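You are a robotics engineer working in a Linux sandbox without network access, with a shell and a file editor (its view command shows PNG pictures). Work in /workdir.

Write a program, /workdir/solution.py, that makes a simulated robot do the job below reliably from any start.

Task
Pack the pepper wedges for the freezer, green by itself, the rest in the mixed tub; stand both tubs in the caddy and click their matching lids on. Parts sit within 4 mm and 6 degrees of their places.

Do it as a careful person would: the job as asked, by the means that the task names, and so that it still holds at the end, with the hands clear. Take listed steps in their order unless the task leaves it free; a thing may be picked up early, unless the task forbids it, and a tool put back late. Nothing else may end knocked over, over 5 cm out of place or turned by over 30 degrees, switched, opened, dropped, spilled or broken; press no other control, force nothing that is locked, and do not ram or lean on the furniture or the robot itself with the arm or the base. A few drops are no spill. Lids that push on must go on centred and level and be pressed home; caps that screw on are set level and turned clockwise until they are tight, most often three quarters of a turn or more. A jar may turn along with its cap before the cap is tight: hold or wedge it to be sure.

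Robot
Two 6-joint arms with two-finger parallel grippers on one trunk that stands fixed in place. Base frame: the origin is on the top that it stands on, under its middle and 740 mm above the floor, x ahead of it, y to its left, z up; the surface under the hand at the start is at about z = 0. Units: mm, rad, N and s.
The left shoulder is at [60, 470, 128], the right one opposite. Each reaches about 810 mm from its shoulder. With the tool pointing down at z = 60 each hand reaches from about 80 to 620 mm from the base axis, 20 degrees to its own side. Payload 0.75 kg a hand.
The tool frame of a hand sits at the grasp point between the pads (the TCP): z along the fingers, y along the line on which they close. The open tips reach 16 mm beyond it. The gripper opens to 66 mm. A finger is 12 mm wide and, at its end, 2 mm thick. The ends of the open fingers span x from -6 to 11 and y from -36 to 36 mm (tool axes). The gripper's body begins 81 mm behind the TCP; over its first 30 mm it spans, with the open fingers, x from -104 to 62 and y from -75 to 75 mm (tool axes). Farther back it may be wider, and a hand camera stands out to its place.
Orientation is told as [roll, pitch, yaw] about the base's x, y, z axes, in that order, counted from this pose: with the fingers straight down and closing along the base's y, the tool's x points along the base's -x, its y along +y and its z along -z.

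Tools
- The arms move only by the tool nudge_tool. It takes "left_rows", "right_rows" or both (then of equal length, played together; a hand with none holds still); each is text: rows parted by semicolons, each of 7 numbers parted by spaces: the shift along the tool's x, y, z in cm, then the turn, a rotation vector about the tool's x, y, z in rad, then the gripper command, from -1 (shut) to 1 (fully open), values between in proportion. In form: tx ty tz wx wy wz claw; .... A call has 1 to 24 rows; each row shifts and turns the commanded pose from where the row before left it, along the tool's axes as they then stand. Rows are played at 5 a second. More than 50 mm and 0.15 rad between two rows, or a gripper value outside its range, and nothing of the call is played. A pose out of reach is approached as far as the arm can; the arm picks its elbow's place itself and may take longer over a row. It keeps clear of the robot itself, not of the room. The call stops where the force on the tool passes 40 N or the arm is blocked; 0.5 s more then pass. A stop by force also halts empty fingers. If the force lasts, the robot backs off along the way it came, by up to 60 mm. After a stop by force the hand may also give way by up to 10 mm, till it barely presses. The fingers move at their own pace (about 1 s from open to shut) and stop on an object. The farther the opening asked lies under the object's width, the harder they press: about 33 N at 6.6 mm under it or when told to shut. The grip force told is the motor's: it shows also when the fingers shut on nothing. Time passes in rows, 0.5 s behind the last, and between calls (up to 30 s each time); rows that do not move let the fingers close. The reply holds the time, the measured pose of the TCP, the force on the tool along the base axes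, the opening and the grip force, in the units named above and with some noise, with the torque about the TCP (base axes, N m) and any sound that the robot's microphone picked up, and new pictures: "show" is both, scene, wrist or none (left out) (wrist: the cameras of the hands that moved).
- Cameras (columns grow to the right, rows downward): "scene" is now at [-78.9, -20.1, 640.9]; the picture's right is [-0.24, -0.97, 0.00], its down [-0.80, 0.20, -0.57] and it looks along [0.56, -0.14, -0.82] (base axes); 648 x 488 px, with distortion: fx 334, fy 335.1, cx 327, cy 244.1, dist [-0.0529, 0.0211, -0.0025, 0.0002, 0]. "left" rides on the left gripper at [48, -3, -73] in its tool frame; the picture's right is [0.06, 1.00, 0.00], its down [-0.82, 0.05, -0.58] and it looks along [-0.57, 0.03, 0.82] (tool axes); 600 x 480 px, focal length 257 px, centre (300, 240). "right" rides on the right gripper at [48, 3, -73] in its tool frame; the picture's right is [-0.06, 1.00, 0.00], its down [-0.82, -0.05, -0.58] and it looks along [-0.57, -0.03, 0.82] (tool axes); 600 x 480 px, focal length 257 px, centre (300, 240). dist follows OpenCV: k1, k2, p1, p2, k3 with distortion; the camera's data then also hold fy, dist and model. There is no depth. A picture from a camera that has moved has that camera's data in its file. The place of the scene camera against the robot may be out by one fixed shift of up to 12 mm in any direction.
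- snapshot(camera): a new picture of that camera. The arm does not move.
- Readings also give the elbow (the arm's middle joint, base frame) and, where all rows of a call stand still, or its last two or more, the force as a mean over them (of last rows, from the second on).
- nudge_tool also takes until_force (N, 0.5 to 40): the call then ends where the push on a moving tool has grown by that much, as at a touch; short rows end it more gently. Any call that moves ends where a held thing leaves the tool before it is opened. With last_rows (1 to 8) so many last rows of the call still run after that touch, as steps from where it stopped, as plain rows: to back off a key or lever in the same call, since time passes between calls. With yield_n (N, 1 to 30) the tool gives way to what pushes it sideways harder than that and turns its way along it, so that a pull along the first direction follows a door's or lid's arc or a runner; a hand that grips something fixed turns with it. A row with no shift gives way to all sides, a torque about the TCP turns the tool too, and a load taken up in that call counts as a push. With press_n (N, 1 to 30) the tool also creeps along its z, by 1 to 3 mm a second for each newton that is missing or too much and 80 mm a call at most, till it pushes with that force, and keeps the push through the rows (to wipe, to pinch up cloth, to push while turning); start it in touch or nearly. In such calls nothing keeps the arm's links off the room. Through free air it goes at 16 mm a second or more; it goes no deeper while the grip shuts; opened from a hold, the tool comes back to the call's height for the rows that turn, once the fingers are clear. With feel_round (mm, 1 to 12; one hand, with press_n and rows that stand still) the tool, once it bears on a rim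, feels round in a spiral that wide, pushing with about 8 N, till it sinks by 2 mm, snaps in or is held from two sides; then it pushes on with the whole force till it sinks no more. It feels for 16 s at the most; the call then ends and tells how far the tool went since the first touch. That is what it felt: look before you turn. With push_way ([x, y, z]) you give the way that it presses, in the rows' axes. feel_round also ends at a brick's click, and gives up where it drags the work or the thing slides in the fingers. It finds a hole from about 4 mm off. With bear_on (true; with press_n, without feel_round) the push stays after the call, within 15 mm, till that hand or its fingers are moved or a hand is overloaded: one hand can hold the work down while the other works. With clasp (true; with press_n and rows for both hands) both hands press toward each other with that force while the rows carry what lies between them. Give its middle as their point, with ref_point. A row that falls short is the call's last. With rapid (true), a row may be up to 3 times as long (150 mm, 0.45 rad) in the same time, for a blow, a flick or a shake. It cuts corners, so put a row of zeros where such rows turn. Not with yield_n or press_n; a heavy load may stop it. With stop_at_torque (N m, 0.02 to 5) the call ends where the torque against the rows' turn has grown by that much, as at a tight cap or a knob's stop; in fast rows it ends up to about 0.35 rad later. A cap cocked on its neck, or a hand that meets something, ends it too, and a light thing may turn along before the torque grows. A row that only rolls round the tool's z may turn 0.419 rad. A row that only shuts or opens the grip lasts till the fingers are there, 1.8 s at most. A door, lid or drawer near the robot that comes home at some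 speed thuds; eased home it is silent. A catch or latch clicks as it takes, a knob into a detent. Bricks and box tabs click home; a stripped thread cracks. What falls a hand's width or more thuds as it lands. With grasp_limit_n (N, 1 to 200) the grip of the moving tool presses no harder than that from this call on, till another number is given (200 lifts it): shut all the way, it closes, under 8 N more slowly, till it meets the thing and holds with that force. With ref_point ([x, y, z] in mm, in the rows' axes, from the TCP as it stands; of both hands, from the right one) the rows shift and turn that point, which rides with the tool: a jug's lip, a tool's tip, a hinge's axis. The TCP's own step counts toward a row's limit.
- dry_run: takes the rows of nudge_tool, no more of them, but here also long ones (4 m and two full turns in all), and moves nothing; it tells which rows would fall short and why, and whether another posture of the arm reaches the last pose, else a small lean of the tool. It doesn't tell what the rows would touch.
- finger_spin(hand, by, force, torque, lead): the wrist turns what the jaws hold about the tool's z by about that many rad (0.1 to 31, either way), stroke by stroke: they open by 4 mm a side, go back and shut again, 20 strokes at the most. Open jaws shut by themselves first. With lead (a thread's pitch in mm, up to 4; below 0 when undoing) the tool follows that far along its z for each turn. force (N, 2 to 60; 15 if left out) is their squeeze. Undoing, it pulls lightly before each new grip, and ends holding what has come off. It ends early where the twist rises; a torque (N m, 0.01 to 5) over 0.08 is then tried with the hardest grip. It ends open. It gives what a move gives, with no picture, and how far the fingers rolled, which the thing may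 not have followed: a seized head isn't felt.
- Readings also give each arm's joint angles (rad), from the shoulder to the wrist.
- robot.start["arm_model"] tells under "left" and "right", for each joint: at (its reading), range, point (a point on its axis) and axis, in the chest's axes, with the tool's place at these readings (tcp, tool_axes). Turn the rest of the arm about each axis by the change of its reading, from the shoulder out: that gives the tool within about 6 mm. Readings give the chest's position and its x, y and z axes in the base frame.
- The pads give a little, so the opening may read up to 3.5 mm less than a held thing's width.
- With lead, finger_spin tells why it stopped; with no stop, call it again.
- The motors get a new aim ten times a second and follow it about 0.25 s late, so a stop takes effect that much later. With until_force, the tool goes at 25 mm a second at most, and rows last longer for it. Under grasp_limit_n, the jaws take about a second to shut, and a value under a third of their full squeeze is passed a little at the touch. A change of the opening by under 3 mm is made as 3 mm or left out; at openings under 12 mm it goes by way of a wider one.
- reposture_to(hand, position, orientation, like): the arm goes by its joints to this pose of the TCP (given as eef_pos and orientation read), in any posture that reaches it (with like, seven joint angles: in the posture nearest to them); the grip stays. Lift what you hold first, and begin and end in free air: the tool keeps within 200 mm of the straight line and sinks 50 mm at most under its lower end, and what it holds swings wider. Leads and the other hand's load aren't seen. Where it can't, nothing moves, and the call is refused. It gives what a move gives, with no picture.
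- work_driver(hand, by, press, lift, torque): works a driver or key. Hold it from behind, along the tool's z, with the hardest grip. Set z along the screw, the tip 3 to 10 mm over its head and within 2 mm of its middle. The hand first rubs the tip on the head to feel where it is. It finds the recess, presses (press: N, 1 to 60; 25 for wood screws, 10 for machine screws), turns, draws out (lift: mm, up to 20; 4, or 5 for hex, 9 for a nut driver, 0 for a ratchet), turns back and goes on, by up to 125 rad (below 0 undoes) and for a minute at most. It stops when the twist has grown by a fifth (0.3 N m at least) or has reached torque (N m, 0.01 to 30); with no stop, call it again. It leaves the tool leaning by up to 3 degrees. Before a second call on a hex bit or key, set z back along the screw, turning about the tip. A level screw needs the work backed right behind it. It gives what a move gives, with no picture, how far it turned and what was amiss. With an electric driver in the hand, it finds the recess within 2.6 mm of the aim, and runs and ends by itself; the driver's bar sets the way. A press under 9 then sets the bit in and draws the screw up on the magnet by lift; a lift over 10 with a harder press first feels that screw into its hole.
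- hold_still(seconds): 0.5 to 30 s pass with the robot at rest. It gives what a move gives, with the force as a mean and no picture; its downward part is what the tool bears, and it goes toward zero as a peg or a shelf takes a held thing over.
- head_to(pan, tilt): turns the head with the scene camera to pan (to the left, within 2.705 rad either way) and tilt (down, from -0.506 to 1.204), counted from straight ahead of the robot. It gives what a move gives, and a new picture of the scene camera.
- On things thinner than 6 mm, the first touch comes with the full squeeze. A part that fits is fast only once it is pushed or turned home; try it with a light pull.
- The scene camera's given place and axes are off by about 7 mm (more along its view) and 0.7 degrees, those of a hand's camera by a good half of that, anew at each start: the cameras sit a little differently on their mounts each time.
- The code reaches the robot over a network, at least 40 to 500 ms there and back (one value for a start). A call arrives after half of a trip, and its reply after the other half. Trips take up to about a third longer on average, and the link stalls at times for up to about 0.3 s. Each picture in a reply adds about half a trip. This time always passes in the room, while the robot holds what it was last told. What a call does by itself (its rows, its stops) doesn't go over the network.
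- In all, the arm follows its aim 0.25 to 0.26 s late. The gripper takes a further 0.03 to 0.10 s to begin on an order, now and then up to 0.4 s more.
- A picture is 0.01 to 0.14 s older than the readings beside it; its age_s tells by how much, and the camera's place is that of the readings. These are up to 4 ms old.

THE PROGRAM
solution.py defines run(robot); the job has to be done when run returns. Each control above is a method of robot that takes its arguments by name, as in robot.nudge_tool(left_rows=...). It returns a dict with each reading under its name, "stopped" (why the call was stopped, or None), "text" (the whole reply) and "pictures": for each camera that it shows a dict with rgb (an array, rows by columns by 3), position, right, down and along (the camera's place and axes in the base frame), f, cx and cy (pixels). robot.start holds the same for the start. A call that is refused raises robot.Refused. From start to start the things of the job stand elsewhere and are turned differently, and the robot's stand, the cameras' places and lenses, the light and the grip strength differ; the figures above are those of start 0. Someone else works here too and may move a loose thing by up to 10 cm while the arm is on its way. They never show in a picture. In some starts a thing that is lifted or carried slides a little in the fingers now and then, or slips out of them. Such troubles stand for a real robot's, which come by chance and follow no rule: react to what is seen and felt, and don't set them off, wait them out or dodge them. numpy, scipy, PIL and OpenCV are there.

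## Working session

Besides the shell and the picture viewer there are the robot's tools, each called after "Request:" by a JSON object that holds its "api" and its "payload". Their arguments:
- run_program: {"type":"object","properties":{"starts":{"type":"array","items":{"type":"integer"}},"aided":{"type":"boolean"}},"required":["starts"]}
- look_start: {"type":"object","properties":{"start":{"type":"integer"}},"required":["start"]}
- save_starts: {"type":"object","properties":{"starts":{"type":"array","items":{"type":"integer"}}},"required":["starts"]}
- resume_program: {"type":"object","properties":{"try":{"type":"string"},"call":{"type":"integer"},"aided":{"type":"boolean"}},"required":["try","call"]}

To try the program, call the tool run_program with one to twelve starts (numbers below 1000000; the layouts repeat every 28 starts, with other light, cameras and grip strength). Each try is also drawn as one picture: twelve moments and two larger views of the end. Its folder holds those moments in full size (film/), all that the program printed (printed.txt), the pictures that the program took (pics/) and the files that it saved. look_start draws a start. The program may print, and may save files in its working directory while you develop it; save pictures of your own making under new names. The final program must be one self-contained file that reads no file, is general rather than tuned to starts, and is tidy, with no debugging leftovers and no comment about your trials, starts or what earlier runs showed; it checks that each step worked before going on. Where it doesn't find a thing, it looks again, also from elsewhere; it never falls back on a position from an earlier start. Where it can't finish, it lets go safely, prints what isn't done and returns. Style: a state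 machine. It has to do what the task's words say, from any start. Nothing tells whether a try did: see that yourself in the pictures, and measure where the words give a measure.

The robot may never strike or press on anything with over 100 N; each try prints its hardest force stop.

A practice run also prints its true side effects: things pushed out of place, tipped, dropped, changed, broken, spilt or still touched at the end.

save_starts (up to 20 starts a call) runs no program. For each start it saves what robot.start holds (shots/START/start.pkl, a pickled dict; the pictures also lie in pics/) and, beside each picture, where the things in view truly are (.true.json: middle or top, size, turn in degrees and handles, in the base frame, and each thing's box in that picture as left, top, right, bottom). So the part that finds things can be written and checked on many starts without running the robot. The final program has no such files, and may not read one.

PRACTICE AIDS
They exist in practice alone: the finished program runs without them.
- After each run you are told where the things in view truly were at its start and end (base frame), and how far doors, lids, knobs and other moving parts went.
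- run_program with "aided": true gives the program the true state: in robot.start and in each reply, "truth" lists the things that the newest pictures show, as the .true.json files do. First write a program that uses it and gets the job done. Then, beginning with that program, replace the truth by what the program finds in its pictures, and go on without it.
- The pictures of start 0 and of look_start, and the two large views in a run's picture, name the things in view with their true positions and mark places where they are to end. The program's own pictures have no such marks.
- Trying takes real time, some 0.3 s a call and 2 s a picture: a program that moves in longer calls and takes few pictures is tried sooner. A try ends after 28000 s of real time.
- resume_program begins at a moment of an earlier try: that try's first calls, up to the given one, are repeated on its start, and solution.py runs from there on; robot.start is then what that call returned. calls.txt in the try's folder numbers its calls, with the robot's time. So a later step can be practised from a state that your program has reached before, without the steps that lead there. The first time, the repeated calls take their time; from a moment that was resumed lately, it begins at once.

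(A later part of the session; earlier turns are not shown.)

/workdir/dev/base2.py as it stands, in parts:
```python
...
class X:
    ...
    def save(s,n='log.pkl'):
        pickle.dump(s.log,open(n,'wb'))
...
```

Request:
{"api": "run_program", "payload": {"starts": [1,2,3,5,7], "aided": true}}

```text
start 1: the program ran to its end; ended at 553 s after 309 calls; force stops 0; side effects: none; picture: runs/019_start1/film.png
truly, at the start (base frame, mm): freezer caddy middle [352.0, -110.0, 11.0], turned -94.0 degrees; green pepper tub middle [172.0, -308.0, 27.0], turned 128.0 degrees; mixed pepper tub middle [336.0, -356.0, 27.0], turned -79.0 degrees; green pepper wedge middle [223.0, 52.0, 18.0], turned -37.0 degrees; green pepper wedge middle [302.0, 151.0, 18.0], turned -101.0 degrees; green pepper wedge middle [338.0, 87.0, 18.0], turned 92.0 degrees; red pepper wedge middle [252.0, 217.0, 8.0], turned 127.0 degrees; orange pepper wedge middle [289.0, 79.0, 18.0], turned -7.0 degrees; yellow pepper wedge middle [460.0, 144.0, 8.0], turned -88.0 degrees; tub lid middle [477.0, -439.0, 13.0], turned 21.0 degrees; tub lid middle [201.0, -146.0, 13.0], turned 63.0 degrees; small white chopping board middle [323.0, 104.0, 5.0], turned -90.0 degrees; rice ball middle [393.0, 329.0, 23.0], turned 50.0 degrees; rice ball middle [323.0, 339.0, 23.0], turned -20.0 degrees; leaflet middle [582.0, -121.0, 133.0], turned -90.0 degrees; rice ball middle [253.0, 329.0, 23.0], turned -90.0 degrees
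truly, at the end (base frame, mm): freezer caddy middle [354.0, -109.0, 11.0], turned -94.0 degrees; green pepper tub middle [357.0, -54.0, 31.0], turned 110.0 degrees; mixed pepper tub middle [349.0, -167.0, 31.0], turned -65.0 degrees; red pepper wedge middle [333.0, -182.0, 16.0], turned 35.0 degrees; orange pepper wedge middle [364.0, -161.0, 16.0], turned -146.0 degrees; yellow pepper wedge middle [358.0, -169.0, 23.0], turned -146.0 degrees; tub lid middle [357.0, -54.0, 65.0], turned 88.0 degrees; tub lid middle [349.0, -167.0, 65.0], turned 88.0 degrees; pepper roaster middle [308.0, 559.0, 16.0], turned -90.0 degrees; rice ball middle [323.0, 339.0, 23.0], turned -20.0 degrees; rice ball middle [253.0, 329.0, 23.0], turned -90.0 degrees; oblong plate middle [323.0, 334.0, 6.0], turned -90.0 degrees; rice ball middle [393.0, 329.0, 23.0], turned 50.0 degrees; leaflet middle [582.0, 539.0, 133.0], turned -90.0 degrees; bamboo chopping board middle [328.0, 821.0, 5.0], turned -90.0 degrees
[309 withdraw] Done: both tubs are packed, in the caddy and shut.
calls 309 t 552.4 cpu 22 MB 162

start 2: the program ran to its end; ended at 504 s after 288 calls; force stops 0; side effects: none; picture: runs/019_start2/film.png
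truly, at the start (base frame, mm): freezer caddy middle [257.0, -121.0, 11.0], turned 130.0 degrees; green pepper tub middle [252.0, -317.0, 27.0], turned -83.0 degrees; mixed pepper tub middle [393.0, -343.0, 27.0], turned -89.0 degrees; green pepper wedge middle [237.0, 75.0, 18.0], turned -6.0 degrees; green pepper wedge middle [330.0, 152.0, 18.0], turned 109.0 degrees; green pepper wedge middle [429.0, 35.0, 18.0], turned -178.0 degrees; red pepper wedge middle [177.0, 103.0, 8.0], turned 29.0 degrees; orange pepper wedge middle [305.0, 46.0, 18.0], turned -27.0 degrees; yellow pepper wedge middle [382.0, 98.0, 18.0], turned 68.0 degrees; tub lid middle [530.0, -473.0, 13.0], turned -153.0 degrees; tub lid middle [219.0, -467.0, 13.0], turned -31.0 degrees; small white chopping board middle [337.0, 109.0, 5.0], turned -91.0 degrees; leaflet middle [582.0, -121.0, 133.0], turned -90.0 degrees; rice ball middle [253.0, 329.0, 23.0], turned -90.0 degrees; rice ball middle [323.0, 339.0, 23.0], turned -20.0 degrees; rice ball middle [393.0, 329.0, 23.0], turned 50.0 degrees
truly, at the end (base frame, mm): freezer caddy middle [256.0, -124.0, 11.0], turned 129.0 degrees; green pepper tub middle [221.0, -80.0, 31.0], turned -39.0 degrees; mixed pepper tub middle [292.0, -170.0, 31.0], turned -65.0 degrees; green pepper wedge middle [224.0, -52.0, 23.0], turned 87.0 degrees; red pepper wedge middle [278.0, -186.0, 16.0], turned 46.0 degrees; tub lid middle [221.0, -80.0, 65.0], turned -48.0 degrees; tub lid middle [292.0, -170.0, 65.0], turned 132.0 degrees; pepper roaster middle [308.0, 559.0, 16.0], turned -90.0 degrees; rice ball middle [323.0, 339.0, 23.0], turned -20.0 degrees; rice ball middle [253.0, 329.0, 23.0], turned -90.0 degrees; oblong plate middle [323.0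, 334.0, 6.0], turned -90.0 degrees; rice ball middle [393.0, 329.0, 23.0], turned 50.0 degrees; leaflet middle [582.0, 539.0, 133.0], turned -90.0 degrees
[288 withdraw] Done: both tubs are packed, in the caddy and shut.
calls 288 t 504.3 cpu 20 MB 160

start 3: the program ran to its end; ended at 577 s after 264 calls; force stops 0; side effects: none; picture: runs/019_start3/film.png
truly, at the start (base frame, mm): freezer caddy middle [308.0, -172.0, 11.0], turned -84.0 degrees; green pepper tub middle [238.0, -369.0, 27.0], turned -1.0 degrees; mixed pepper tub middle [396.0, -365.0, 27.0], turned -91.0 degrees; green pepper wedge middle [189.0, -81.0, 8.0], turned 141.0 degrees; green pepper wedge middle [286.0, 115.0, 23.0], turned 104.0 degrees; green pepper wedge middle [378.0, -13.0, 13.0], turned -110.0 degrees; red pepper wedge middle [213.0, 109.0, 18.0], turned -126.0 degrees; orange pepper wedge middle [294.0, 40.0, 18.0], turned 20.0 degrees; yellow pepper wedge middle [327.0, 83.0, 18.0], turned -178.0 degrees; tub lid middle [499.0, -520.0, 13.0], turned -28.0 degrees; tub lid middle [279.0, -507.0, 13.0], turned 161.0 degrees; small white chopping board middle [280.0, 76.0, 5.0], turned -96.0 degrees; leaflet middle [570.0, -132.0, 133.0], turned -90.0 degrees; rice ball middle [253.0, 279.0, 23.0], turned -90.0 degrees; rice ball middle [323.0, 289.0, 23.0], turned -20.0 degrees; rice ball middle [393.0, 279.0, 23.0], turned 50.0 degrees
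truly, at the end (base frame, mm): freezer caddy middle [314.0, -173.0, 11.0], turned -83.0 degrees; green pepper tub middle [308.0, -117.0, 31.0], turned 27.0 degrees; mixed pepper tub middle [322.0, -231.0, 31.0], turned -64.0 degrees; green pepper wedge middle [322.0, -114.0, 15.0], turned -27.0 degrees; red pepper wedge middle [340.0, -222.0, 20.0], turned -118.0 degrees; tub lid middle [308.0, -117.0, 65.0], turned 96.0 degrees; tub lid middle [322.0, -231.0, 65.0], turned -84.0 degrees; pepper roaster middle [308.0, 509.0, 16.0], turned -90.0 degrees; rice ball middle [323.0, 289.0, 23.0], turned -20.0 degrees; rice ball middle [253.0, 279.0, 23.0], turned -90.0 degrees; oblong plate middle [323.0, 284.0, 6.0], turned -90.0 degrees; rice ball middle [393.0, 279.0, 23.0], turned 50.0 degrees; leaflet middle [582.0, 489.0, 133.0], turned -90.0 degrees
[264 withdraw] Done: both tubs are packed, in the caddy and shut.
calls 264 t 577.0 cpu 18 MB 159

start 5: the program ran to its end; ended at 536 s after 270 calls; force stops 0; side effects: none; picture: runs/019_start5/film.png
truly, at the start (base frame, mm): freezer caddy middle [287.0, -168.0, 11.0], turned 36.0 degrees; green pepper tub middle [308.0, -357.0, 27.0], turned -90.0 degrees; mixed pepper tub middle [463.0, -383.0, 27.0], turned -85.0 degrees; green pepper wedge middle [246.0, 48.0, 18.0], turned -56.0 degrees; green pepper wedge middle [297.0, 64.0, 18.0], turned -127.0 degrees; green pepper wedge middle [479.0, -72.0, 8.0], turned -49.0 degrees; red pepper wedge middle [275.0, 153.0, 18.0], turned -154.0 degrees; orange pepper wedge middle [363.0, 33.0, 18.0], turned 95.0 degrees; yellow pepper wedge middle [465.0, 83.0, 18.0], turned 45.0 degrees; tub lid middle [461.0, -542.0, 13.0], turned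 139.0 degrees; tub lid middle [259.0, -497.0, 13.0], turned -22.0 degrees; small white chopping board middle [353.0, 67.0, 5.0], turned -98.0 degrees; rice ball middle [303.0, 279.0, 23.0], turned -90.0 degrees; rice ball middle [373.0, 289.0, 23.0], turned -20.0 degrees; oblong plate middle [373.0, 284.0, 6.0], turned -90.0 degrees; rice ball middle [443.0, 279.0, 23.0], turned 50.0 degrees
truly, at the end (base frame, mm): freezer caddy middle [292.0, -166.0, 11.0], turned 36.0 degrees; green pepper tub middle [340.0, -132.0, 31.0], turned -74.0 degrees; mixed pepper tub middle [247.0, -201.0, 31.0], turned -40.0 degrees; green pepper wedge middle [342.0, -110.0, 15.0], turned -57.0 degrees; green pepper wedge middle [332.0, -150.0, 16.0], turned -145.0 degrees; red pepper wedge middle [255.0, -197.0, 23.0], turned -19.0 degrees; orange pepper wedge middle [266.0, -201.0, 16.0], turned -19.0 degrees; yellow pepper wedge middle [239.0, -220.0, 16.0], turned 60.0 degrees; tub lid middle [340.0, -132.0, 65.0], turned -142.0 degrees; tub lid middle [247.0, -201.0, 65.0], turned 37.0 degrees; pepper roaster middle [358.0, 509.0, 16.0], turned -90.0 degrees; cored yellow pepper middle [290.0, 726.0, 38.0], turned -84.0 degrees; rice ball middle [303.0, 279.0, 23.0], turned -90.0 degrees; rice ball middle [373.0, 289.0, 23.0], turned -20.0 degrees; cored green pepper middle [378.0, 726.0, 38.0], turned -78.0 degrees; oblong plate middle [373.0, 284.0, 6.0], turned -90.0 degrees
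[270 withdraw] Done: both tubs are packed, in the caddy and shut.
calls 270 t 535.9 cpu 18 MB 160

start 7: the program ran to its end; ended at 518 s after 272 calls; force stops 0; side effects: none; picture: runs/019_start7/film.png
truly, at the start (base frame, mm): freezer caddy middle [250.0, -152.0, 11.0], turned -87.0 degrees; green pepper tub middle [261.0, -369.0, 27.0], turned -100.0 degrees; mixed pepper tub middle [434.0, -181.0, 27.0], turned 59.0 degrees; green pepper wedge middle [206.0, 32.0, 8.0], turned -29.0 degrees; green pepper wedge middle [385.0, 134.0, 18.0], turned 139.0 degrees; green pepper wedge middle [471.0, -20.0, 13.0], turned -136.0 degrees; red pepper wedge middle [260.0, 154.0, 8.0], turned -60.0 degrees; orange pepper wedge middle [353.0, 0.0, 18.0], turned 45.0 degrees; yellow pepper wedge middle [451.0, 115.0, 18.0], turned -133.0 degrees; tub lid middle [439.0, -401.0, 13.0], turned -78.0 degrees; tub lid middle [263.0, -515.0, 13.0], turned 108.0 degrees; small white chopping board middle [394.0, 68.0, 5.0], turned -91.0 degrees; rice ball middle [303.0, 279.0, 23.0], turned -90.0 degrees; rice ball middle [373.0, 289.0, 23.0], turned -20.0 degrees; rice ball middle [443.0, 279.0, 23.0], turned 50.0 degrees; oblong plate middle [373.0, 284.0, 6.0], turned -90.0 degrees
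truly, at the end (base frame, mm): freezer caddy middle [251.0, -151.0, 11.0], turned -87.0 degrees; green pepper tub middle [249.0, -95.0, 31.0], turned -70.0 degrees; mixed pepper tub middle [254.0, -210.0, 31.0], turned 73.0 degrees; green pepper wedge middle [253.0, -91.0, 23.0], turned 55.0 degrees; red pepper wedge middle [260.0, -192.0, 16.0], turned -111.0 degrees; orange pepper wedge middle [242.0, -228.0, 16.0], turned 53.0 degrees; tub lid middle [249.0, -95.0, 65.0], turned 91.0 degrees; tub lid middle [254.0, -210.0, 65.0], turned -89.0 degrees; pepper roaster middle [358.0, 509.0, 16.0], turned -90.0 degrees; rice ball middle [303.0, 279.0, 23.0], turned -90.0 degrees; cored yellow pepper middle [290.0, 726.0, 38.0], turned -84.0 degrees; rice ball middle [373.0, 289.0, 23.0], turned -20.0 degrees; cored green pepper middle [378.0, 726.0, 38.0], turned -78.0 degrees; oblong plate middle [373.0, 284.0, 6.0], turned -90.0 degrees; rice ball middle [443.0, 279.0, 23.0], turned 50.0 degrees; cored red pepper middle [466.0, 725.0, 38.0], turned -90.0 degrees
[238 pick_lid] Setback: the mixed tub's lid is not where it was
[272 withdraw] Done: both tubs are packed, in the caddy and shut.
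calls 272 t 517.6 cpu 17 MB 161
```

```bash
cd /workdir; ls runs/019_start1/film; cat > dev/ends.py <<'E'
"""ends.py RUN -> tmp/ends.png with the last moment of each start"""
import sys,glob
sys.path.insert(0,'/workdir/dev')
from PIL import Image, ImageDraw
ds=sorted(glob.glob(f'/workdir/runs/{sys.argv[1]}_start*'))
ims=[]
for d in ds:
    im=Image.open(d+'/film.png').convert('RGB')
    f=sorted(glob.glob(d+'/film/*.png'))[-1]
    im=Image.open(f).convert('RGB'); w,h=im.size
    im=im.crop((int(.1*w),int(.1*h),int(.9*w),int(.8*h))); ImageDraw.Draw(im).text((3,3),d.split('/')[-1],fill=(255,255,0)); ims.append(im)
w,h=ims[0].size; cols=3; W=Image.new('RGB',(w*cols,h*(-(-len(ims)//cols))))
for k,i in enumerate(ims): W.paste(i,(k%cols*w,k//cols*h))
W.save('/workdir/tmp/ends.png')
E
python3 dev/ends.py 019; grep -B14 -A22 Setback runs/019_start7/trace.txt | cut -c1-170
```

```text
00_0s.png
01_24s.png
02_50s.png
03_68s.png
04_109s.png
05_153s.png
06_215s.png
07_299s.png
08_402s.png
09_454s.png
10_510s.png
11_553s.png
     228 to [ 246.6 -100.5  136.7] 1 miss [-0.2 -0.6 -2.5] 0.7 lean 1 tw 0.5 F [0.1, -1.6, -8.3]
[229] t=428 survey right 
     230 to [ 280. -490.  260.] 2 miss [ 0.1  1.1 -2.6] 0.6 lean 0 tw 0.1 F [-7.3, 1.5, -9.3]
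     wedges [] leaflets [array([524.4, 475.3]), array([ 526.2, -175.2])]
[231] t=434 sight_lid right 
     232 to [ 262.7 -518.5   95. ] 2 miss [-1.   0.5 -0.3] 0.6 lean 0 tw -0.0 F [1.1, 0.1, 7.4]
     level tilt [-1.8 -0.8  0. ] rise 2.0 trust 3 merit 0.85
     sight mixed tub's lid True [ 261.6 -515.2   -1.5] [-1.4 -0.2] merit 0.85 
[233] t=437 sight_tub right 
     234 to [ 253.6 -211.5  107.5] 2 miss [ 1.  -2.6 -2.5] 0.6 lean 0 tw 0.7 F [-6.3, -9.3, -3.7]
     sight mixed tub True [ 256.2 -211.3    3.1] [ 1.2 -2.3] merit 0.72 
[235] t=442 pick_lid right 
     237 to [ 262.6 -518.    71. ] 3 miss [-0.3  1.  -0.8] 0.1 lean 0 tw -1.0 F [2.6, 0.3, 7.3]
     sight mixed tub's lid False [ 359.  -509.4    0. ] [-3.   5.6] merit 0.67 
Setback: the mixed tub's lid is not where it was
[238] t=449 recover right 
     grip (41.8,) 41.8
     240 to [ 262.1 -517.1   94.7] 1 miss [-0.3 -0.5 -0. ] 0.4 lean 0 tw -1.0 F [1.1, 1.0, -9.5]
[240] t=453 survey right 
     241 to [ 280. -490.  260.] 2 miss [-0.2  1.2 -1. ] 0.5 lean 0 tw 0.1 F [-8.1, 0.5, -9.9]
     wedges [] leaflets [array([524.6, 475.4]), array([ 526.4, -175. ])]
[242] t=458 sight_lid right 
     243 to [ 362.2 -518.1   95. ] 2 miss [-1.1  0.5 -1.3] 0.4 lean 0 tw -0.0 F [2.5, -0.7, 5.4]
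     level tilt [-1.7 -0.9  0. ] rise 1.9 trust 3 merit 0.86
     sight mixed tub's lid True [ 361.  -515.8   -1. ] [-1.  -0.8] merit 0.86 
[244] t=461 sight_tub right 
     245 to [ 256.  -208.5  107.6] 2 miss [-0.  -1.4 -0.9] 0.6 lean 0 tw 0.7 F [-6.9, -10.1, -3.1]
     sight mixed tub True [ 256.4 -211.6    3.2] [ 1.4 -2.6] merit 0.74 
[246] t=466 pick_lid right 
     248 to [ 361.8 -518.7   71.5] 3 miss [ 0.5  0.6 -1.4] 0.3 lean 0 tw -1.1 F [2.2, 0.8, 7.0]
     level tilt [-0.9 -0.6  0. ] rise 1.9 trust 3 merit 0.82
     sight mixed tub's lid True [ 361.2 -513.6   -0.6] [-0.8  1.4] merit 0.82 
     250 to [ 362.2 -516.4   49.9] 1 miss [ 0.5  1.5 -0.6] 0.4 lean 0 tw -1.1 F [0.6, -0.8, 5.8]
     251 to [ 362.2 -516.4   31.9] 1 miss [ 0.5  0.  -0.8] 0.2 lean 0 tw -1.1 F [2.7, 0.5, 5.8]
     252 to [ 362.2 -516.4   27.9] 1 miss [ 0.1  0.3 -0.1] 0.4 lean 0 tw -1.1 F [1.9, 0.3, 5.3]
     grip (0, 200) 11.8
     254 to [ 362.  -516.    56.8] 1 miss [ 1.5 -0.3  1.8] 0.4 lean 0 tw -1.1 F [-1.2, -0.5, -9.6]
```

View /workdir/tmp/ends.png

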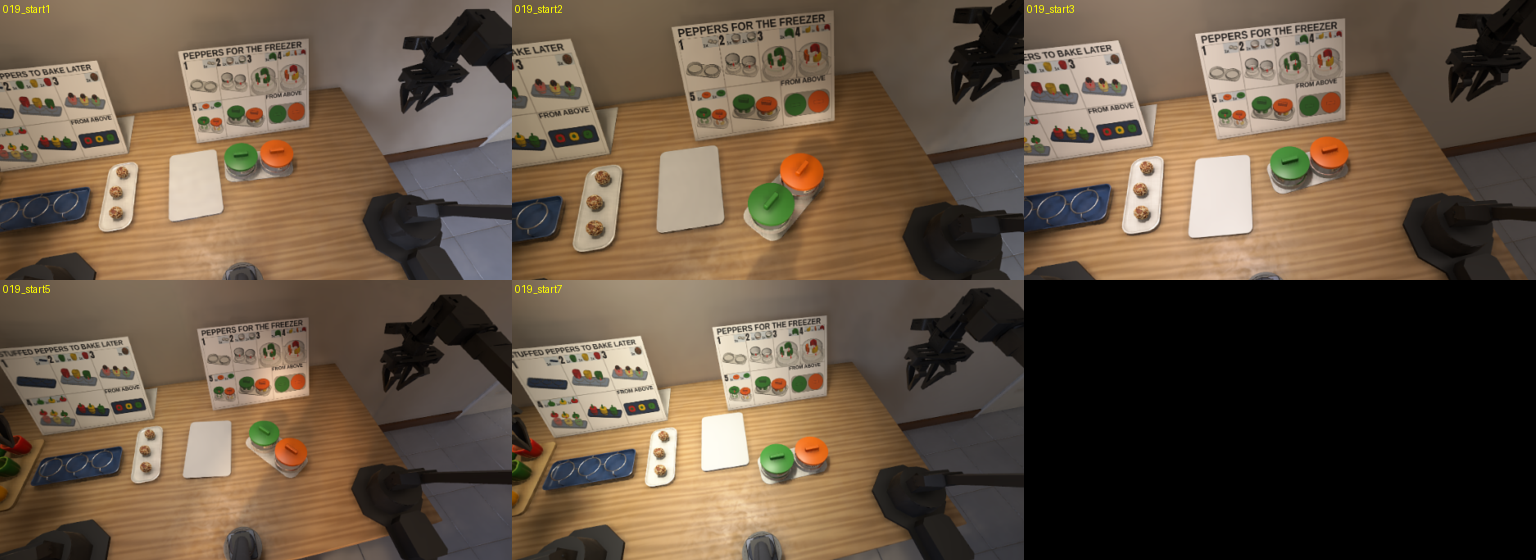

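View /workdir/start0/pics/000_scene.png

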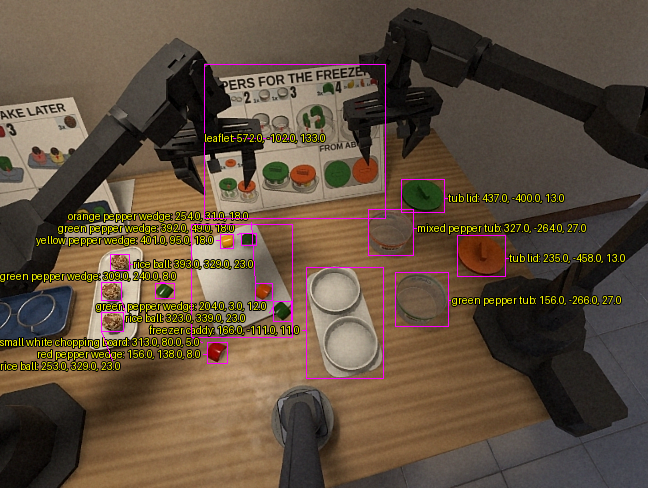

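Request:
{"api": "run_program", "payload": {"starts": [6,8,9,10,11], "aided": true}}

```text
start 6: the program ran to its end; ended at 611 s after 309 calls; force stops 0; side effects: none; picture: runs/020_start6/film.png
truly, at the start (base frame, mm): freezer caddy middle [329.0, -116.0, 11.0], turned 86.0 degrees; green pepper tub middle [115.0, -290.0, 27.0], turned -115.0 degrees; mixed pepper tub middle [364.0, -323.0, 27.0], turned -104.0 degrees; green pepper wedge middle [155.0, 100.0, 8.0], turned 28.0 degrees; green pepper wedge middle [325.0, 144.0, 23.0], turned 110.0 degrees; green pepper wedge middle [401.0, 68.0, 23.0], turned -120.0 degrees; red pepper wedge middle [270.0, 192.0, 13.0], turned -97.0 degrees; orange pepper wedge middle [331.0, 74.0, 18.0], turned 92.0 degrees; yellow pepper wedge middle [362.0, 229.0, 8.0], turned -145.0 degrees; tub lid middle [489.0, -466.0, 13.0], turned -78.0 degrees; tub lid middle [251.0, -464.0, 13.0], turned -162.0 degrees; small white chopping board middle [323.0, 104.0, 5.0], turned -90.0 degrees; leaflet middle [567.0, -126.0, 133.0], turned -92.0 degrees; rice ball middle [393.0, 329.0, 23.0], turned 50.0 degrees; rice ball middle [323.0, 339.0, 23.0], turned -20.0 degrees; rice ball middle [253.0, 329.0, 23.0], turned -90.0 degrees
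truly, at the end (base frame, mm): freezer caddy middle [326.0, -117.0, 11.0], turned 87.0 degrees; green pepper tub middle [328.0, -61.0, 31.0], turned -114.0 degrees; mixed pepper tub middle [325.0, -176.0, 31.0], turned -91.0 degrees; green pepper wedge middle [318.0, -89.0, 29.0], turned -28.0 degrees; red pepper wedge middle [308.0, -190.0, 16.0], turned -135.0 degrees; orange pepper wedge middle [330.0, -162.0, 16.0], turned 67.0 degrees; tub lid middle [328.0, -61.0, 65.0], turned 90.0 degrees; tub lid middle [325.0, -176.0, 65.0], turned -91.0 degrees; pepper roaster middle [308.0, 559.0, 16.0], turned -90.0 degrees; rice ball middle [323.0, 339.0, 23.0], turned -20.0 degrees; rice ball middle [253.0, 329.0, 23.0], turned -90.0 degrees; oblong plate middle [323.0, 334.0, 6.0], turned -90.0 degrees; rice ball middle [393.0, 329.0, 23.0], turned 50.0 degrees; leaflet middle [582.0, 539.0, 133.0], turned -90.0 degrees
[309 withdraw] Done: both tubs are packed, in the caddy and shut.
calls 309 t 610.5 cpu 22 MB 162

start 8: the program ran to its end; ended at 546 s after 320 calls; force stops 0; side effects: none; picture: runs/020_start8/film.png
truly, at the start (base frame, mm): freezer caddy middle [309.0, -132.0, 11.0], turned 2.0 degrees; green pepper tub middle [192.0, -331.0, 27.0], turned -74.0 degrees; mixed pepper tub middle [365.0, -282.0, 27.0], turned -96.0 degrees; green pepper wedge middle [152.0, 48.0, 8.0], turned -30.0 degrees; green pepper wedge middle [340.0, 150.0, 23.0], turned 112.0 degrees; green pepper wedge middle [421.0, 110.0, 18.0], turned 11.0 degrees; red pepper wedge middle [182.0, 184.0, 8.0], turned -81.0 degrees; orange pepper wedge middle [352.0, 98.0, 18.0], turned -119.0 degrees; yellow pepper wedge middle [390.0, 186.0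, 18.0], turned -142.0 degrees; tub lid middle [499.0, -425.0, 13.0], turned -82.0 degrees; tub lid middle [249.0, -476.0, 13.0], turned -84.0 degrees; small white chopping board middle [340.0, 110.0, 5.0], turned -88.0 degrees; leaflet middle [582.0, -121.0, 133.0], turned -90.0 degrees; rice ball middle [393.0, 329.0, 23.0], turned 50.0 degrees; rice ball middle [323.0, 339.0, 23.0], turned -20.0 degrees; rice ball middle [253.0, 329.0, 23.0], turned -90.0 degrees
truly, at the end (base frame, mm): freezer caddy middle [313.0, -131.0, 11.0], turned 1.0 degrees; green pepper tub middle [369.0, -131.0, 31.0], turned -90.0 degrees; mixed pepper tub middle [254.0, -134.0, 31.0], turned -71.0 degrees; green pepper wedge middle [376.0, -128.0, 21.0], turned -70.0 degrees; green pepper wedge middle [353.0, -143.0, 16.0], turned 23.0 degrees; tub lid middle [369.0, -131.0, 65.0], turned 4.0 degrees; tub lid middle [254.0, -134.0, 65.0], turned 3.0 degrees; pepper roaster middle [308.0, 559.0, 16.0], turned -90.0 degrees; rice ball middle [323.0, 339.0, 23.0], turned -20.0 degrees; rice ball middle [253.0, 329.0, 23.0], turned -90.0 degrees; oblong plate middle [323.0, 334.0, 6.0], turned -90.0 degrees; rice ball middle [393.0, 329.0, 23.0], turned 50.0 degrees; leaflet middle [582.0, 539.0, 133.0], turned -90.0 degrees; cored red pepper middle [416.0, 775.0, 38.0], turned -90.0 degrees; bamboo chopping board middle [328.0, 821.0, 5.0], turned -90.0 degrees
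[143 pick_wedge] Setback: the right hand stopped in row 5 (right hand): the held thing left the tool; the commanded pose is now the measured one
[320 withdraw] Done: both tubs are packed, in the caddy and shut.
calls 320 t 546.0 cpu 23 MB 160

start 9: the program ran to its end; ended at 510 s after 292 calls; force stops 0; side effects: none; picture: runs/020_start9/film.png
truly, at the start (base frame, mm): freezer caddy middle [300.0, -166.0, 11.0], turned 45.0 degrees; green pepper tub middle [216.0, -367.0, 27.0], turned 173.0 degrees; mixed pepper tub middle [400.0, -352.0, 27.0], turned -89.0 degrees; green pepper wedge middle [325.0, 1.0, 18.0], turned 115.0 degrees; green pepper wedge middle [341.0, 181.0, 8.0], turned 26.0 degrees; green pepper wedge middle [426.0, 76.0, 18.0], turned 113.0 degrees; red pepper wedge middle [226.0, 97.0, 8.0], turned -169.0 degrees; orange pepper wedge middle [404.0, 13.0, 18.0], turned 40.0 degrees; yellow pepper wedge middle [442.0, 163.0, 8.0], turned -138.0 degrees; tub lid middle [452.0, -476.0, 13.0], turned -5.0 degrees; tub lid middle [239.0, -500.0, 13.0], turned -87.0 degrees; small white chopping board middle [373.0, 54.0, 5.0], turned -90.0 degrees; rice ball middle [303.0, 279.0, 23.0], turned -90.0 degrees; rice ball middle [373.0, 289.0, 23.0], turned -20.0 degrees; rice ball middle [443.0, 279.0, 23.0], turned 50.0 degrees; oblong plate middle [373.0, 284.0, 6.0], turned -90.0 degrees
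truly, at the end (base frame, mm): freezer caddy middle [303.0, -170.0, 11.0], turned 45.0 degrees; green pepper tub middle [344.0, -132.0, 31.0], turned 172.0 degrees; mixed pepper tub middle [263.0, -212.0, 31.0], turned -59.0 degrees; red pepper wedge middle [273.0, -203.0, 16.0], turned 48.0 degrees; orange pepper wedge middle [250.0, -229.0, 16.0], turned -132.0 degrees; tub lid middle [344.0, -132.0, 65.0], turned 47.0 degrees; tub lid middle [263.0, -212.0, 65.0], turned 46.0 degrees; pepper roaster middle [358.0, 509.0, 16.0], turned -90.0 degrees; rice ball middle [303.0, 279.0, 23.0], turned -90.0 degrees; cored yellow pepper middle [290.0, 726.0, 38.0], turned -84.0 degrees; rice ball middle [373.0, 289.0, 23.0], turned -20.0 degrees; cored green pepper middle [378.0, 726.0, 38.0], turned -78.0 degrees; oblong plate middle [373.0, 284.0, 6.0], turned -90.0 degrees; rice ball middle [443.0, 279.0, 23.0], turned 50.0 degrees; cored red pepper middle [466.0, 725.0, 38.0], turned -90.0 degrees; leaflet middle [632.0, 489.0, 133.0], turned -90.0 degrees
[102 relay_wedge] Setback: the left hand stopped in row 5 (left hand): the held thing left the tool; the commanded pose is now the measured one
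[104 put_down] Setback: the left hand stopped in row 4 (left hand): the held thing left the tool; the commanded pose is now the measured one
[292 withdraw] Done: both tubs are packed, in the caddy and shut.
calls 292 t 509.9 cpu 21 MB 162

start 10: the program ran to its end; ended at 545 s after 288 calls; force stops 0; side effects: none; picture: runs/020_start10/film.png
truly, at the start (base frame, mm): freezer caddy middle [321.0, -124.0, 11.0], turned -89.0 degrees; green pepper tub middle [143.0, -239.0, 27.0], turned 120.0 degrees; mixed pepper tub middle [367.0, -315.0, 27.0], turned -89.0 degrees; green pepper wedge middle [118.0, 119.0, 12.0], turned 19.0 degrees; green pepper wedge middle [291.0, 158.0, 18.0], turned -137.0 degrees; green pepper wedge middle [416.0, -2.0, 8.0], turned -91.0 degrees; red pepper wedge middle [139.0, 179.0, 13.0], turned 149.0 degrees; orange pepper wedge middle [203.0, 25.0, 12.0], turned 88.0 degrees; yellow pepper wedge middle [381.0, 132.0, 12.0], turned -45.0 degrees; tub lid middle [539.0, -438.0, 13.0], turned -46.0 degrees; tub lid middle [334.0, -459.0, 13.0], turned 171.0 degrees; small white chopping board middle [249.0, 98.0, 5.0], turned -95.0 degrees; leaflet middle [572.0, -114.0, 133.0], turned -89.0 degrees; rice ball middle [393.0, 329.0, 23.0], turned 50.0 degrees; rice ball middle [323.0, 339.0, 23.0], turned -20.0 degrees; rice ball middle [253.0, 329.0, 23.0], turned -90.0 degrees
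truly, at the end (base frame, mm): freezer caddy middle [327.0, -123.0, 11.0], turned -88.0 degrees; green pepper tub middle [327.0, -66.0, 31.0], turned 122.0 degrees; mixed pepper tub middle [330.0, -182.0, 31.0], turned -72.0 degrees; green pepper wedge middle [338.0, -53.0, 16.0], turned -113.0 degrees; orange pepper wedge middle [315.0, -198.0, 16.0], turned 36.0 degrees; tub lid middle [327.0, -66.0, 65.0], turned 92.0 degrees; tub lid middle [330.0, -182.0, 65.0], turned -89.0 degrees; pepper roaster middle [308.0, 559.0, 16.0], turned -90.0 degrees; rice ball middle [323.0, 339.0, 23.0], turned -20.0 degrees; rice ball middle [253.0, 329.0, 23.0], turned -90.0 degrees; oblong plate middle [323.0, 334.0, 6.0], turned -90.0 degrees; rice ball middle [393.0, 329.0, 23.0], turned 50.0 degrees; leaflet middle [582.0, 539.0, 133.0], turned -90.0 degrees; cored green pepper middle [328.0, 776.0, 38.0], turned -78.0 degrees; cored red pepper middle [416.0, 775.0, 38.0], turned -90.0 degrees; bamboo chopping board middle [328.0, 821.0, 5.0], turned -90.0 degrees
[288 withdraw] Done: both tubs are packed, in the caddy and shut.
calls 288 t 545.2 cpu 21 MB 160

start 11: the program ran to its end; ended at 697 s after 365 calls; force stops 0; side effects: none; picture: runs/020_start11/film.png
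truly, at the start (base frame, mm): freezer caddy middle [259.0, -90.0, 11.0], turned 170.0 degrees; green pepper tub middle [233.0, -309.0, 27.0], turned 77.0 degrees; mixed pepper tub middle [381.0, -278.0, 27.0], turned -102.0 degrees; green pepper wedge middle [166.0, 89.0, 8.0], turned 115.0 degrees; green pepper wedge middle [309.0, 193.0, 12.0], turned 123.0 degrees; green pepper wedge middle [447.0, 61.0, 18.0], turned -58.0 degrees; red pepper wedge middle [253.0, 188.0, 13.0], turned -116.0 degrees; orange pepper wedge middle [340.0, 96.0, 18.0], turned 166.0 degrees; yellow pepper wedge middle [354.0, 207.0, 12.0], turned -117.0 degrees; tub lid middle [487.0, -418.0, 13.0], turned 71.0 degrees; tub lid middle [304.0, -449.0, 13.0], turned -93.0 degrees; small white chopping board middle [342.0, 111.0, 5.0], turned -87.0 degrees; leaflet middle [582.0, -113.0, 133.0], turned -90.0 degrees; rice ball middle [393.0, 329.0, 23.0], turned 50.0 degrees; rice ball middle [323.0, 339.0, 23.0], turned -20.0 degrees; rice ball middle [253.0, 329.0, 23.0], turned -90.0 degrees
truly, at the end (base frame, mm): freezer caddy middle [259.0, -87.0, 11.0], turned 170.0 degrees; green pepper tub middle [201.0, -78.0, 31.0], turned 109.0 degrees; mixed pepper tub middle [315.0, -95.0, 31.0], turned -70.0 degrees; green pepper wedge middle [191.0, -96.0, 16.0], turned 63.0 degrees; green pepper wedge middle [196.0, -59.0, 16.0], turned 75.0 degrees; green pepper wedge middle [210.0, -70.0, 22.0], turned -91.0 degrees; orange pepper wedge middle [312.0, -81.0, 16.0], turned -7.0 degrees; yellow pepper wedge middle [334.0, -85.0, 19.0], turned 78.0 degrees; tub lid middle [201.0, -78.0, 65.0], turned 171.0 degrees; tub lid middle [315.0, -95.0, 65.0], turned 170.0 degrees; pepper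 roaster middle [308.0, 559.0, 16.0], turned -90.0 degrees; rice ball middle [323.0, 339.0, 23.0], turned -20.0 degrees; rice ball middle [253.0, 329.0, 23.0], turned -90.0 degrees; oblong plate middle [323.0, 334.0, 6.0], turned -90.0 degrees; rice ball middle [393.0, 329.0, 23.0], turned 50.0 degrees; leaflet middle [582.0, 539.0, 133.0], turned -90.0 degrees
[158 pick_wedge] Setback: the left hand stopped in row 4 (left hand): the held thing left the tool; the commanded pose is now the measured one
[189 pick_wedge] Setback: the left hand stopped in row 5 (left hand): the held thing left the tool; the commanded pose is now the measured one
[205 pick_wedge] Setback: the left hand stopped in row 4 (left hand): the held thing left the tool; the commanded pose is now the measured one
[221 pick_wedge] Setback: the left hand stopped in row 4 (left hand): the held thing left the tool; the commanded pose is now the measured one
[365 withdraw] Done: both tubs are packed, in the caddy and shut.
calls 365 t 696.5 cpu 27 MB 162
```

```bash
cd /workdir; python3 dev/ends.py 020; for s in 8 9; do echo == $s; grep -B16 -A14 '^Setback' runs/020_start$s/trace.txt | cut -c1-165; done
```

```text
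== 8
     131 to [ 210.9 -329.3   46.6] 1 miss [-0.6  1.7  1.6] 0.3 lean 0 tw -0.0 F [0.9, 0.5, 7.5]
     grip (40.3,) 40.3
     133 to [ 210.4 -327.3  125.8] 1 miss [0.5 0.5 0.8] 0.4 lean 0 tw -0.0 F [2.1, 1.5, -9.4]
     level tilt [ 1.1 -0.9  0. ] rise 1.0 trust 9 merit 0.61
     sight green tub True [ 199.9 -338.8    0.1] [ 7.9 -5.8] merit 0.61 
[134] t=236 pick_wedge right ('mixed', array([207.8,  28.9,   6.9]))
     135 to [207.8  28.9 105. ] 2 miss [-0.6 -1.9 -0.6] 0.4 lean 2 tw 0.0 F [-5.4, -19.4, -4.1]
     level tilt [ 3.9 -1.8  0. ] rise 5.7 trust 3 merit 0.79
     wedge [209.3  26.4   6.9] axis z 0.0 crown z 1.0 misfit 0.4 (array([ 4.3,  1.4, -1.1]), [0.0, 15.0])
     137 to [207.4  27.2  61.2] 2 miss [ 0.3  0.6 -1.3] 0.5 lean 1 tw 1.5 F [-3.1, -6.3, 2.2]
     wedge [207.2  27.1   6.9] axis z 0.0 crown z 1.0 misfit 0.6 (array([ 2.2,  2.1, -1.1]), [0.0, 15.0])
     139 to [205.2  27.6  40.2] 1 miss [ 0.7  0.9 -0.4] 0.2 lean 2 tw 1.6 F [0.4, 5.3, 5.4]
     140 to [204.7  27.7  23.2] 1 miss [ 1. -0.  0.] 0.1 lean 2 tw 1.6 F [2.9, 4.4, 5.7]
     141 to [204.6  27.8  19.2] 1 miss [-0.1  0.  -1.6] 0.1 lean 2 tw 1.6 F [2.3, 5.6, 5.9]
     grip (0, 6) 31.9
   ! 143 nudge_tool stopped in row 5 (right hand): the held thing left the tool; the commanded pose is now the measured one None
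Setback: the right hand stopped in row 5 (right hand): the held thing left the tool; the commanded pose is now the measured one
[143] t=252 recover right 
     grip (0,) 0.0
     grip (8.0,) 8.0
     146 to [204.4  28.1  94.9] 1 miss [ 0.  -0.8 -3.1] 0.4 lean 2 tw 1.6 F [-0.6, -0.1, -7.8]
[146] t=256 survey right 
     148 to [ 280. -490.  260.] 2 miss [-0.7  1.  -3.1] 0.5 lean 0 tw 0.1 F [-8.1, 2.7, -8.9]
     wedges [('m', 253, 1, 3), ('m', 256, 51, 4), ('g', 223, -33, 4), ('m', 204, 21, 4)] leaflets [array([ 491. , -119.8]), array([471.4, 532.5])]
[149] t=264 pick_wedge right ('mixed', array([256.2,  51.2,  12. ]))
     150 to [256.2  51.2 105. ] 2 miss [ 3.3 -0.5 -3.8] 0.7 lean 7 tw 0.0 F [-7.1, -22.1, -4.0]
     level tilt [ 3.2 -1.5  0. ] rise 4.6 trust 12 merit 0.71
     wedge [257.6  55.6  16.9] axis z 0.0 crown z 1.0 misfit 0.5 (array([ 4.6,  0.6, -1.1]), [10.0, 25.0])
     152 to [257.4  54.9  72.9] 2 miss [-1.9 -1.2 -2.5] 0.4 lean 4 tw 0.0 F [-8.4, -23.5, -0.8]
     level tilt [ 3.2 -0.9  0. ] rise 6.1 trust 13 merit 0.67
     wedge [258.1  54.8  16.9] axis z 0.0 crown z 1.0 misfit 0.5 (array([ 5.1, -0.2, -1.1]), [10.0, 25.0])
== 9
     91 to [210.3  50.6  54.1] 1 miss [ 2.3 -0.3  0.6] 0.3 lean 0 tw -0.6 F [-0.8, 2.3, -8.6]
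[91] t=172 pick_wedge left ('mixed', array([402.2,  16. ,  16.9]))
     92 to [402.2  16.  105. ] 2 miss [ 0.5  0.5 -0.2] 0.1 lean 8 tw 0.0 F [-16.0, 19.5, -5.6]
     level tilt [1.3 0.8 0. ] rise -0.7 trust 5 merit 0.67
     wedge [406.9  11.7  16.9] axis z 0.0 crown z 1.0 misfit 0.3 (array([-0.1, -1.3, -1.1]), [10.0, 25.0])
     94 to [405.6  13.5  71.6] 2 miss [-1.   1.4 -0.5] 0.2 lean 6 tw 0.1 F [-16.3, 19.9, -3.9]
     level tilt [1.3 0.8 0. ] rise -0.5 trust 7 merit 0.63
     wedge [407.1  11.4  16.9] axis z 0.0 crown z 1.0 misfit 0.3 (array([ 0.1, -1.6, -1.1]), [10.0, 25.0])
     96 to [407.   11.7  50.7] 1 miss [-1.4  1.  -1.3] 0.7 lean 6 tw 0.1 F [-10.7, 14.7, 0.6]
     97 to [408.   10.4  33.8] 1 miss [ 1.9 -1.8  2. ] 0.4 lean 6 tw 0.1 F [0.6, -0.6, 5.1]
     98 to [408.3  10.1  29.8] 1 miss [ 0.6 -0.2 -1.6] 0.3 lean 6 tw 0.1 F [5.0, -6.3, 6.2]
     grip (0, 6) 32.2
     100 to [408.8  10.3  57.4] 1 miss [ 0.1 -0.3  2.8] 0.2 lean 6 tw 0.1 F [-1.5, 2.2, -8.2]
[100] t=185 relay_wedge left 
     101 to [350.    0.   55.5] 3 miss [-1.3 -1.3  0.9] 0.4 lean 0 tw -1.1 F [1.0, -2.9, 4.9]
   ! 102 nudge_tool stopped in row 5 (left hand): the held thing left the tool; the commanded pose is now the measured one None
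Setback: the left hand stopped in row 5 (left hand): the held thing left the tool; the commanded pose is now the measured one
[102] t=191 recover left 
     grip (0,) 23.8
[103] t=192 put_down left 
   ! 104 nudge_tool stopped in row 4 (left hand): the held thing left the tool; the commanded pose is now the measured one None
Setback: the left hand stopped in row 4 (left hand): the held thing left the tool; the commanded pose is now the measured one
[104] t=194 recover left 
     grip (0,) 0.0
     grip (8.0,) 8.0
     107 to [351.6  -1.5  95.1] 1 miss [-0.6  0.5 -3.6] 0.3 lean 1 tw -1.1 F [-1.6, 1.5, -7.9]
[107] t=198 survey left 
     108 to [280. 490. 260.] 2 miss [-0.9 -1.  -2.7] 0.2 lean 0 tw -0.1 F [0.9, -1.0, -9.0]
     wedges [('m', 356, 13, 4), ('m', 297, 3, 0), ('g', 228, 1, 4), ('m', 208, -47, 5), ('g', 207, 54, 5)] leaflets [array([525.7, 482. ]), array([ 521.6, -173.7])]
[109] t=204 pick_wedge right ('mixed', array([356.3,  13.5,  12. ]))
     110 to [356.3  13.5 105. ] 2 miss [-2.6 -2.9 -2.1] 0.5 lean 7 tw -0.0 F [-11.5, -19.6, -4.1]
     level tilt [-0.3  2.1  0. ] rise -3.3 trust 14 merit 0.77
     wedge [355.7  15.5  16.9] axis z 0.0 crown z 1.0 misfit 0.5 (array([-1.3,  6.5, -1.1]), [10.0, 25.0])
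     112 to [352.   15.1  73.5] 2 miss [0.3 3.  1.2] 0.6 lean 2 tw 1.5 F [-3.1, -5.3, 1.5]
     level tilt [-0.5  2.1  0. ] rise -3.0 trust 9 merit 0.63
     wedge [354.2  13.5  16.9] axis z 0.0 crown z 1.0 misfit 0.5 (array([-2.8,  4.5, -1.1]), [10.0, 25.0])
```

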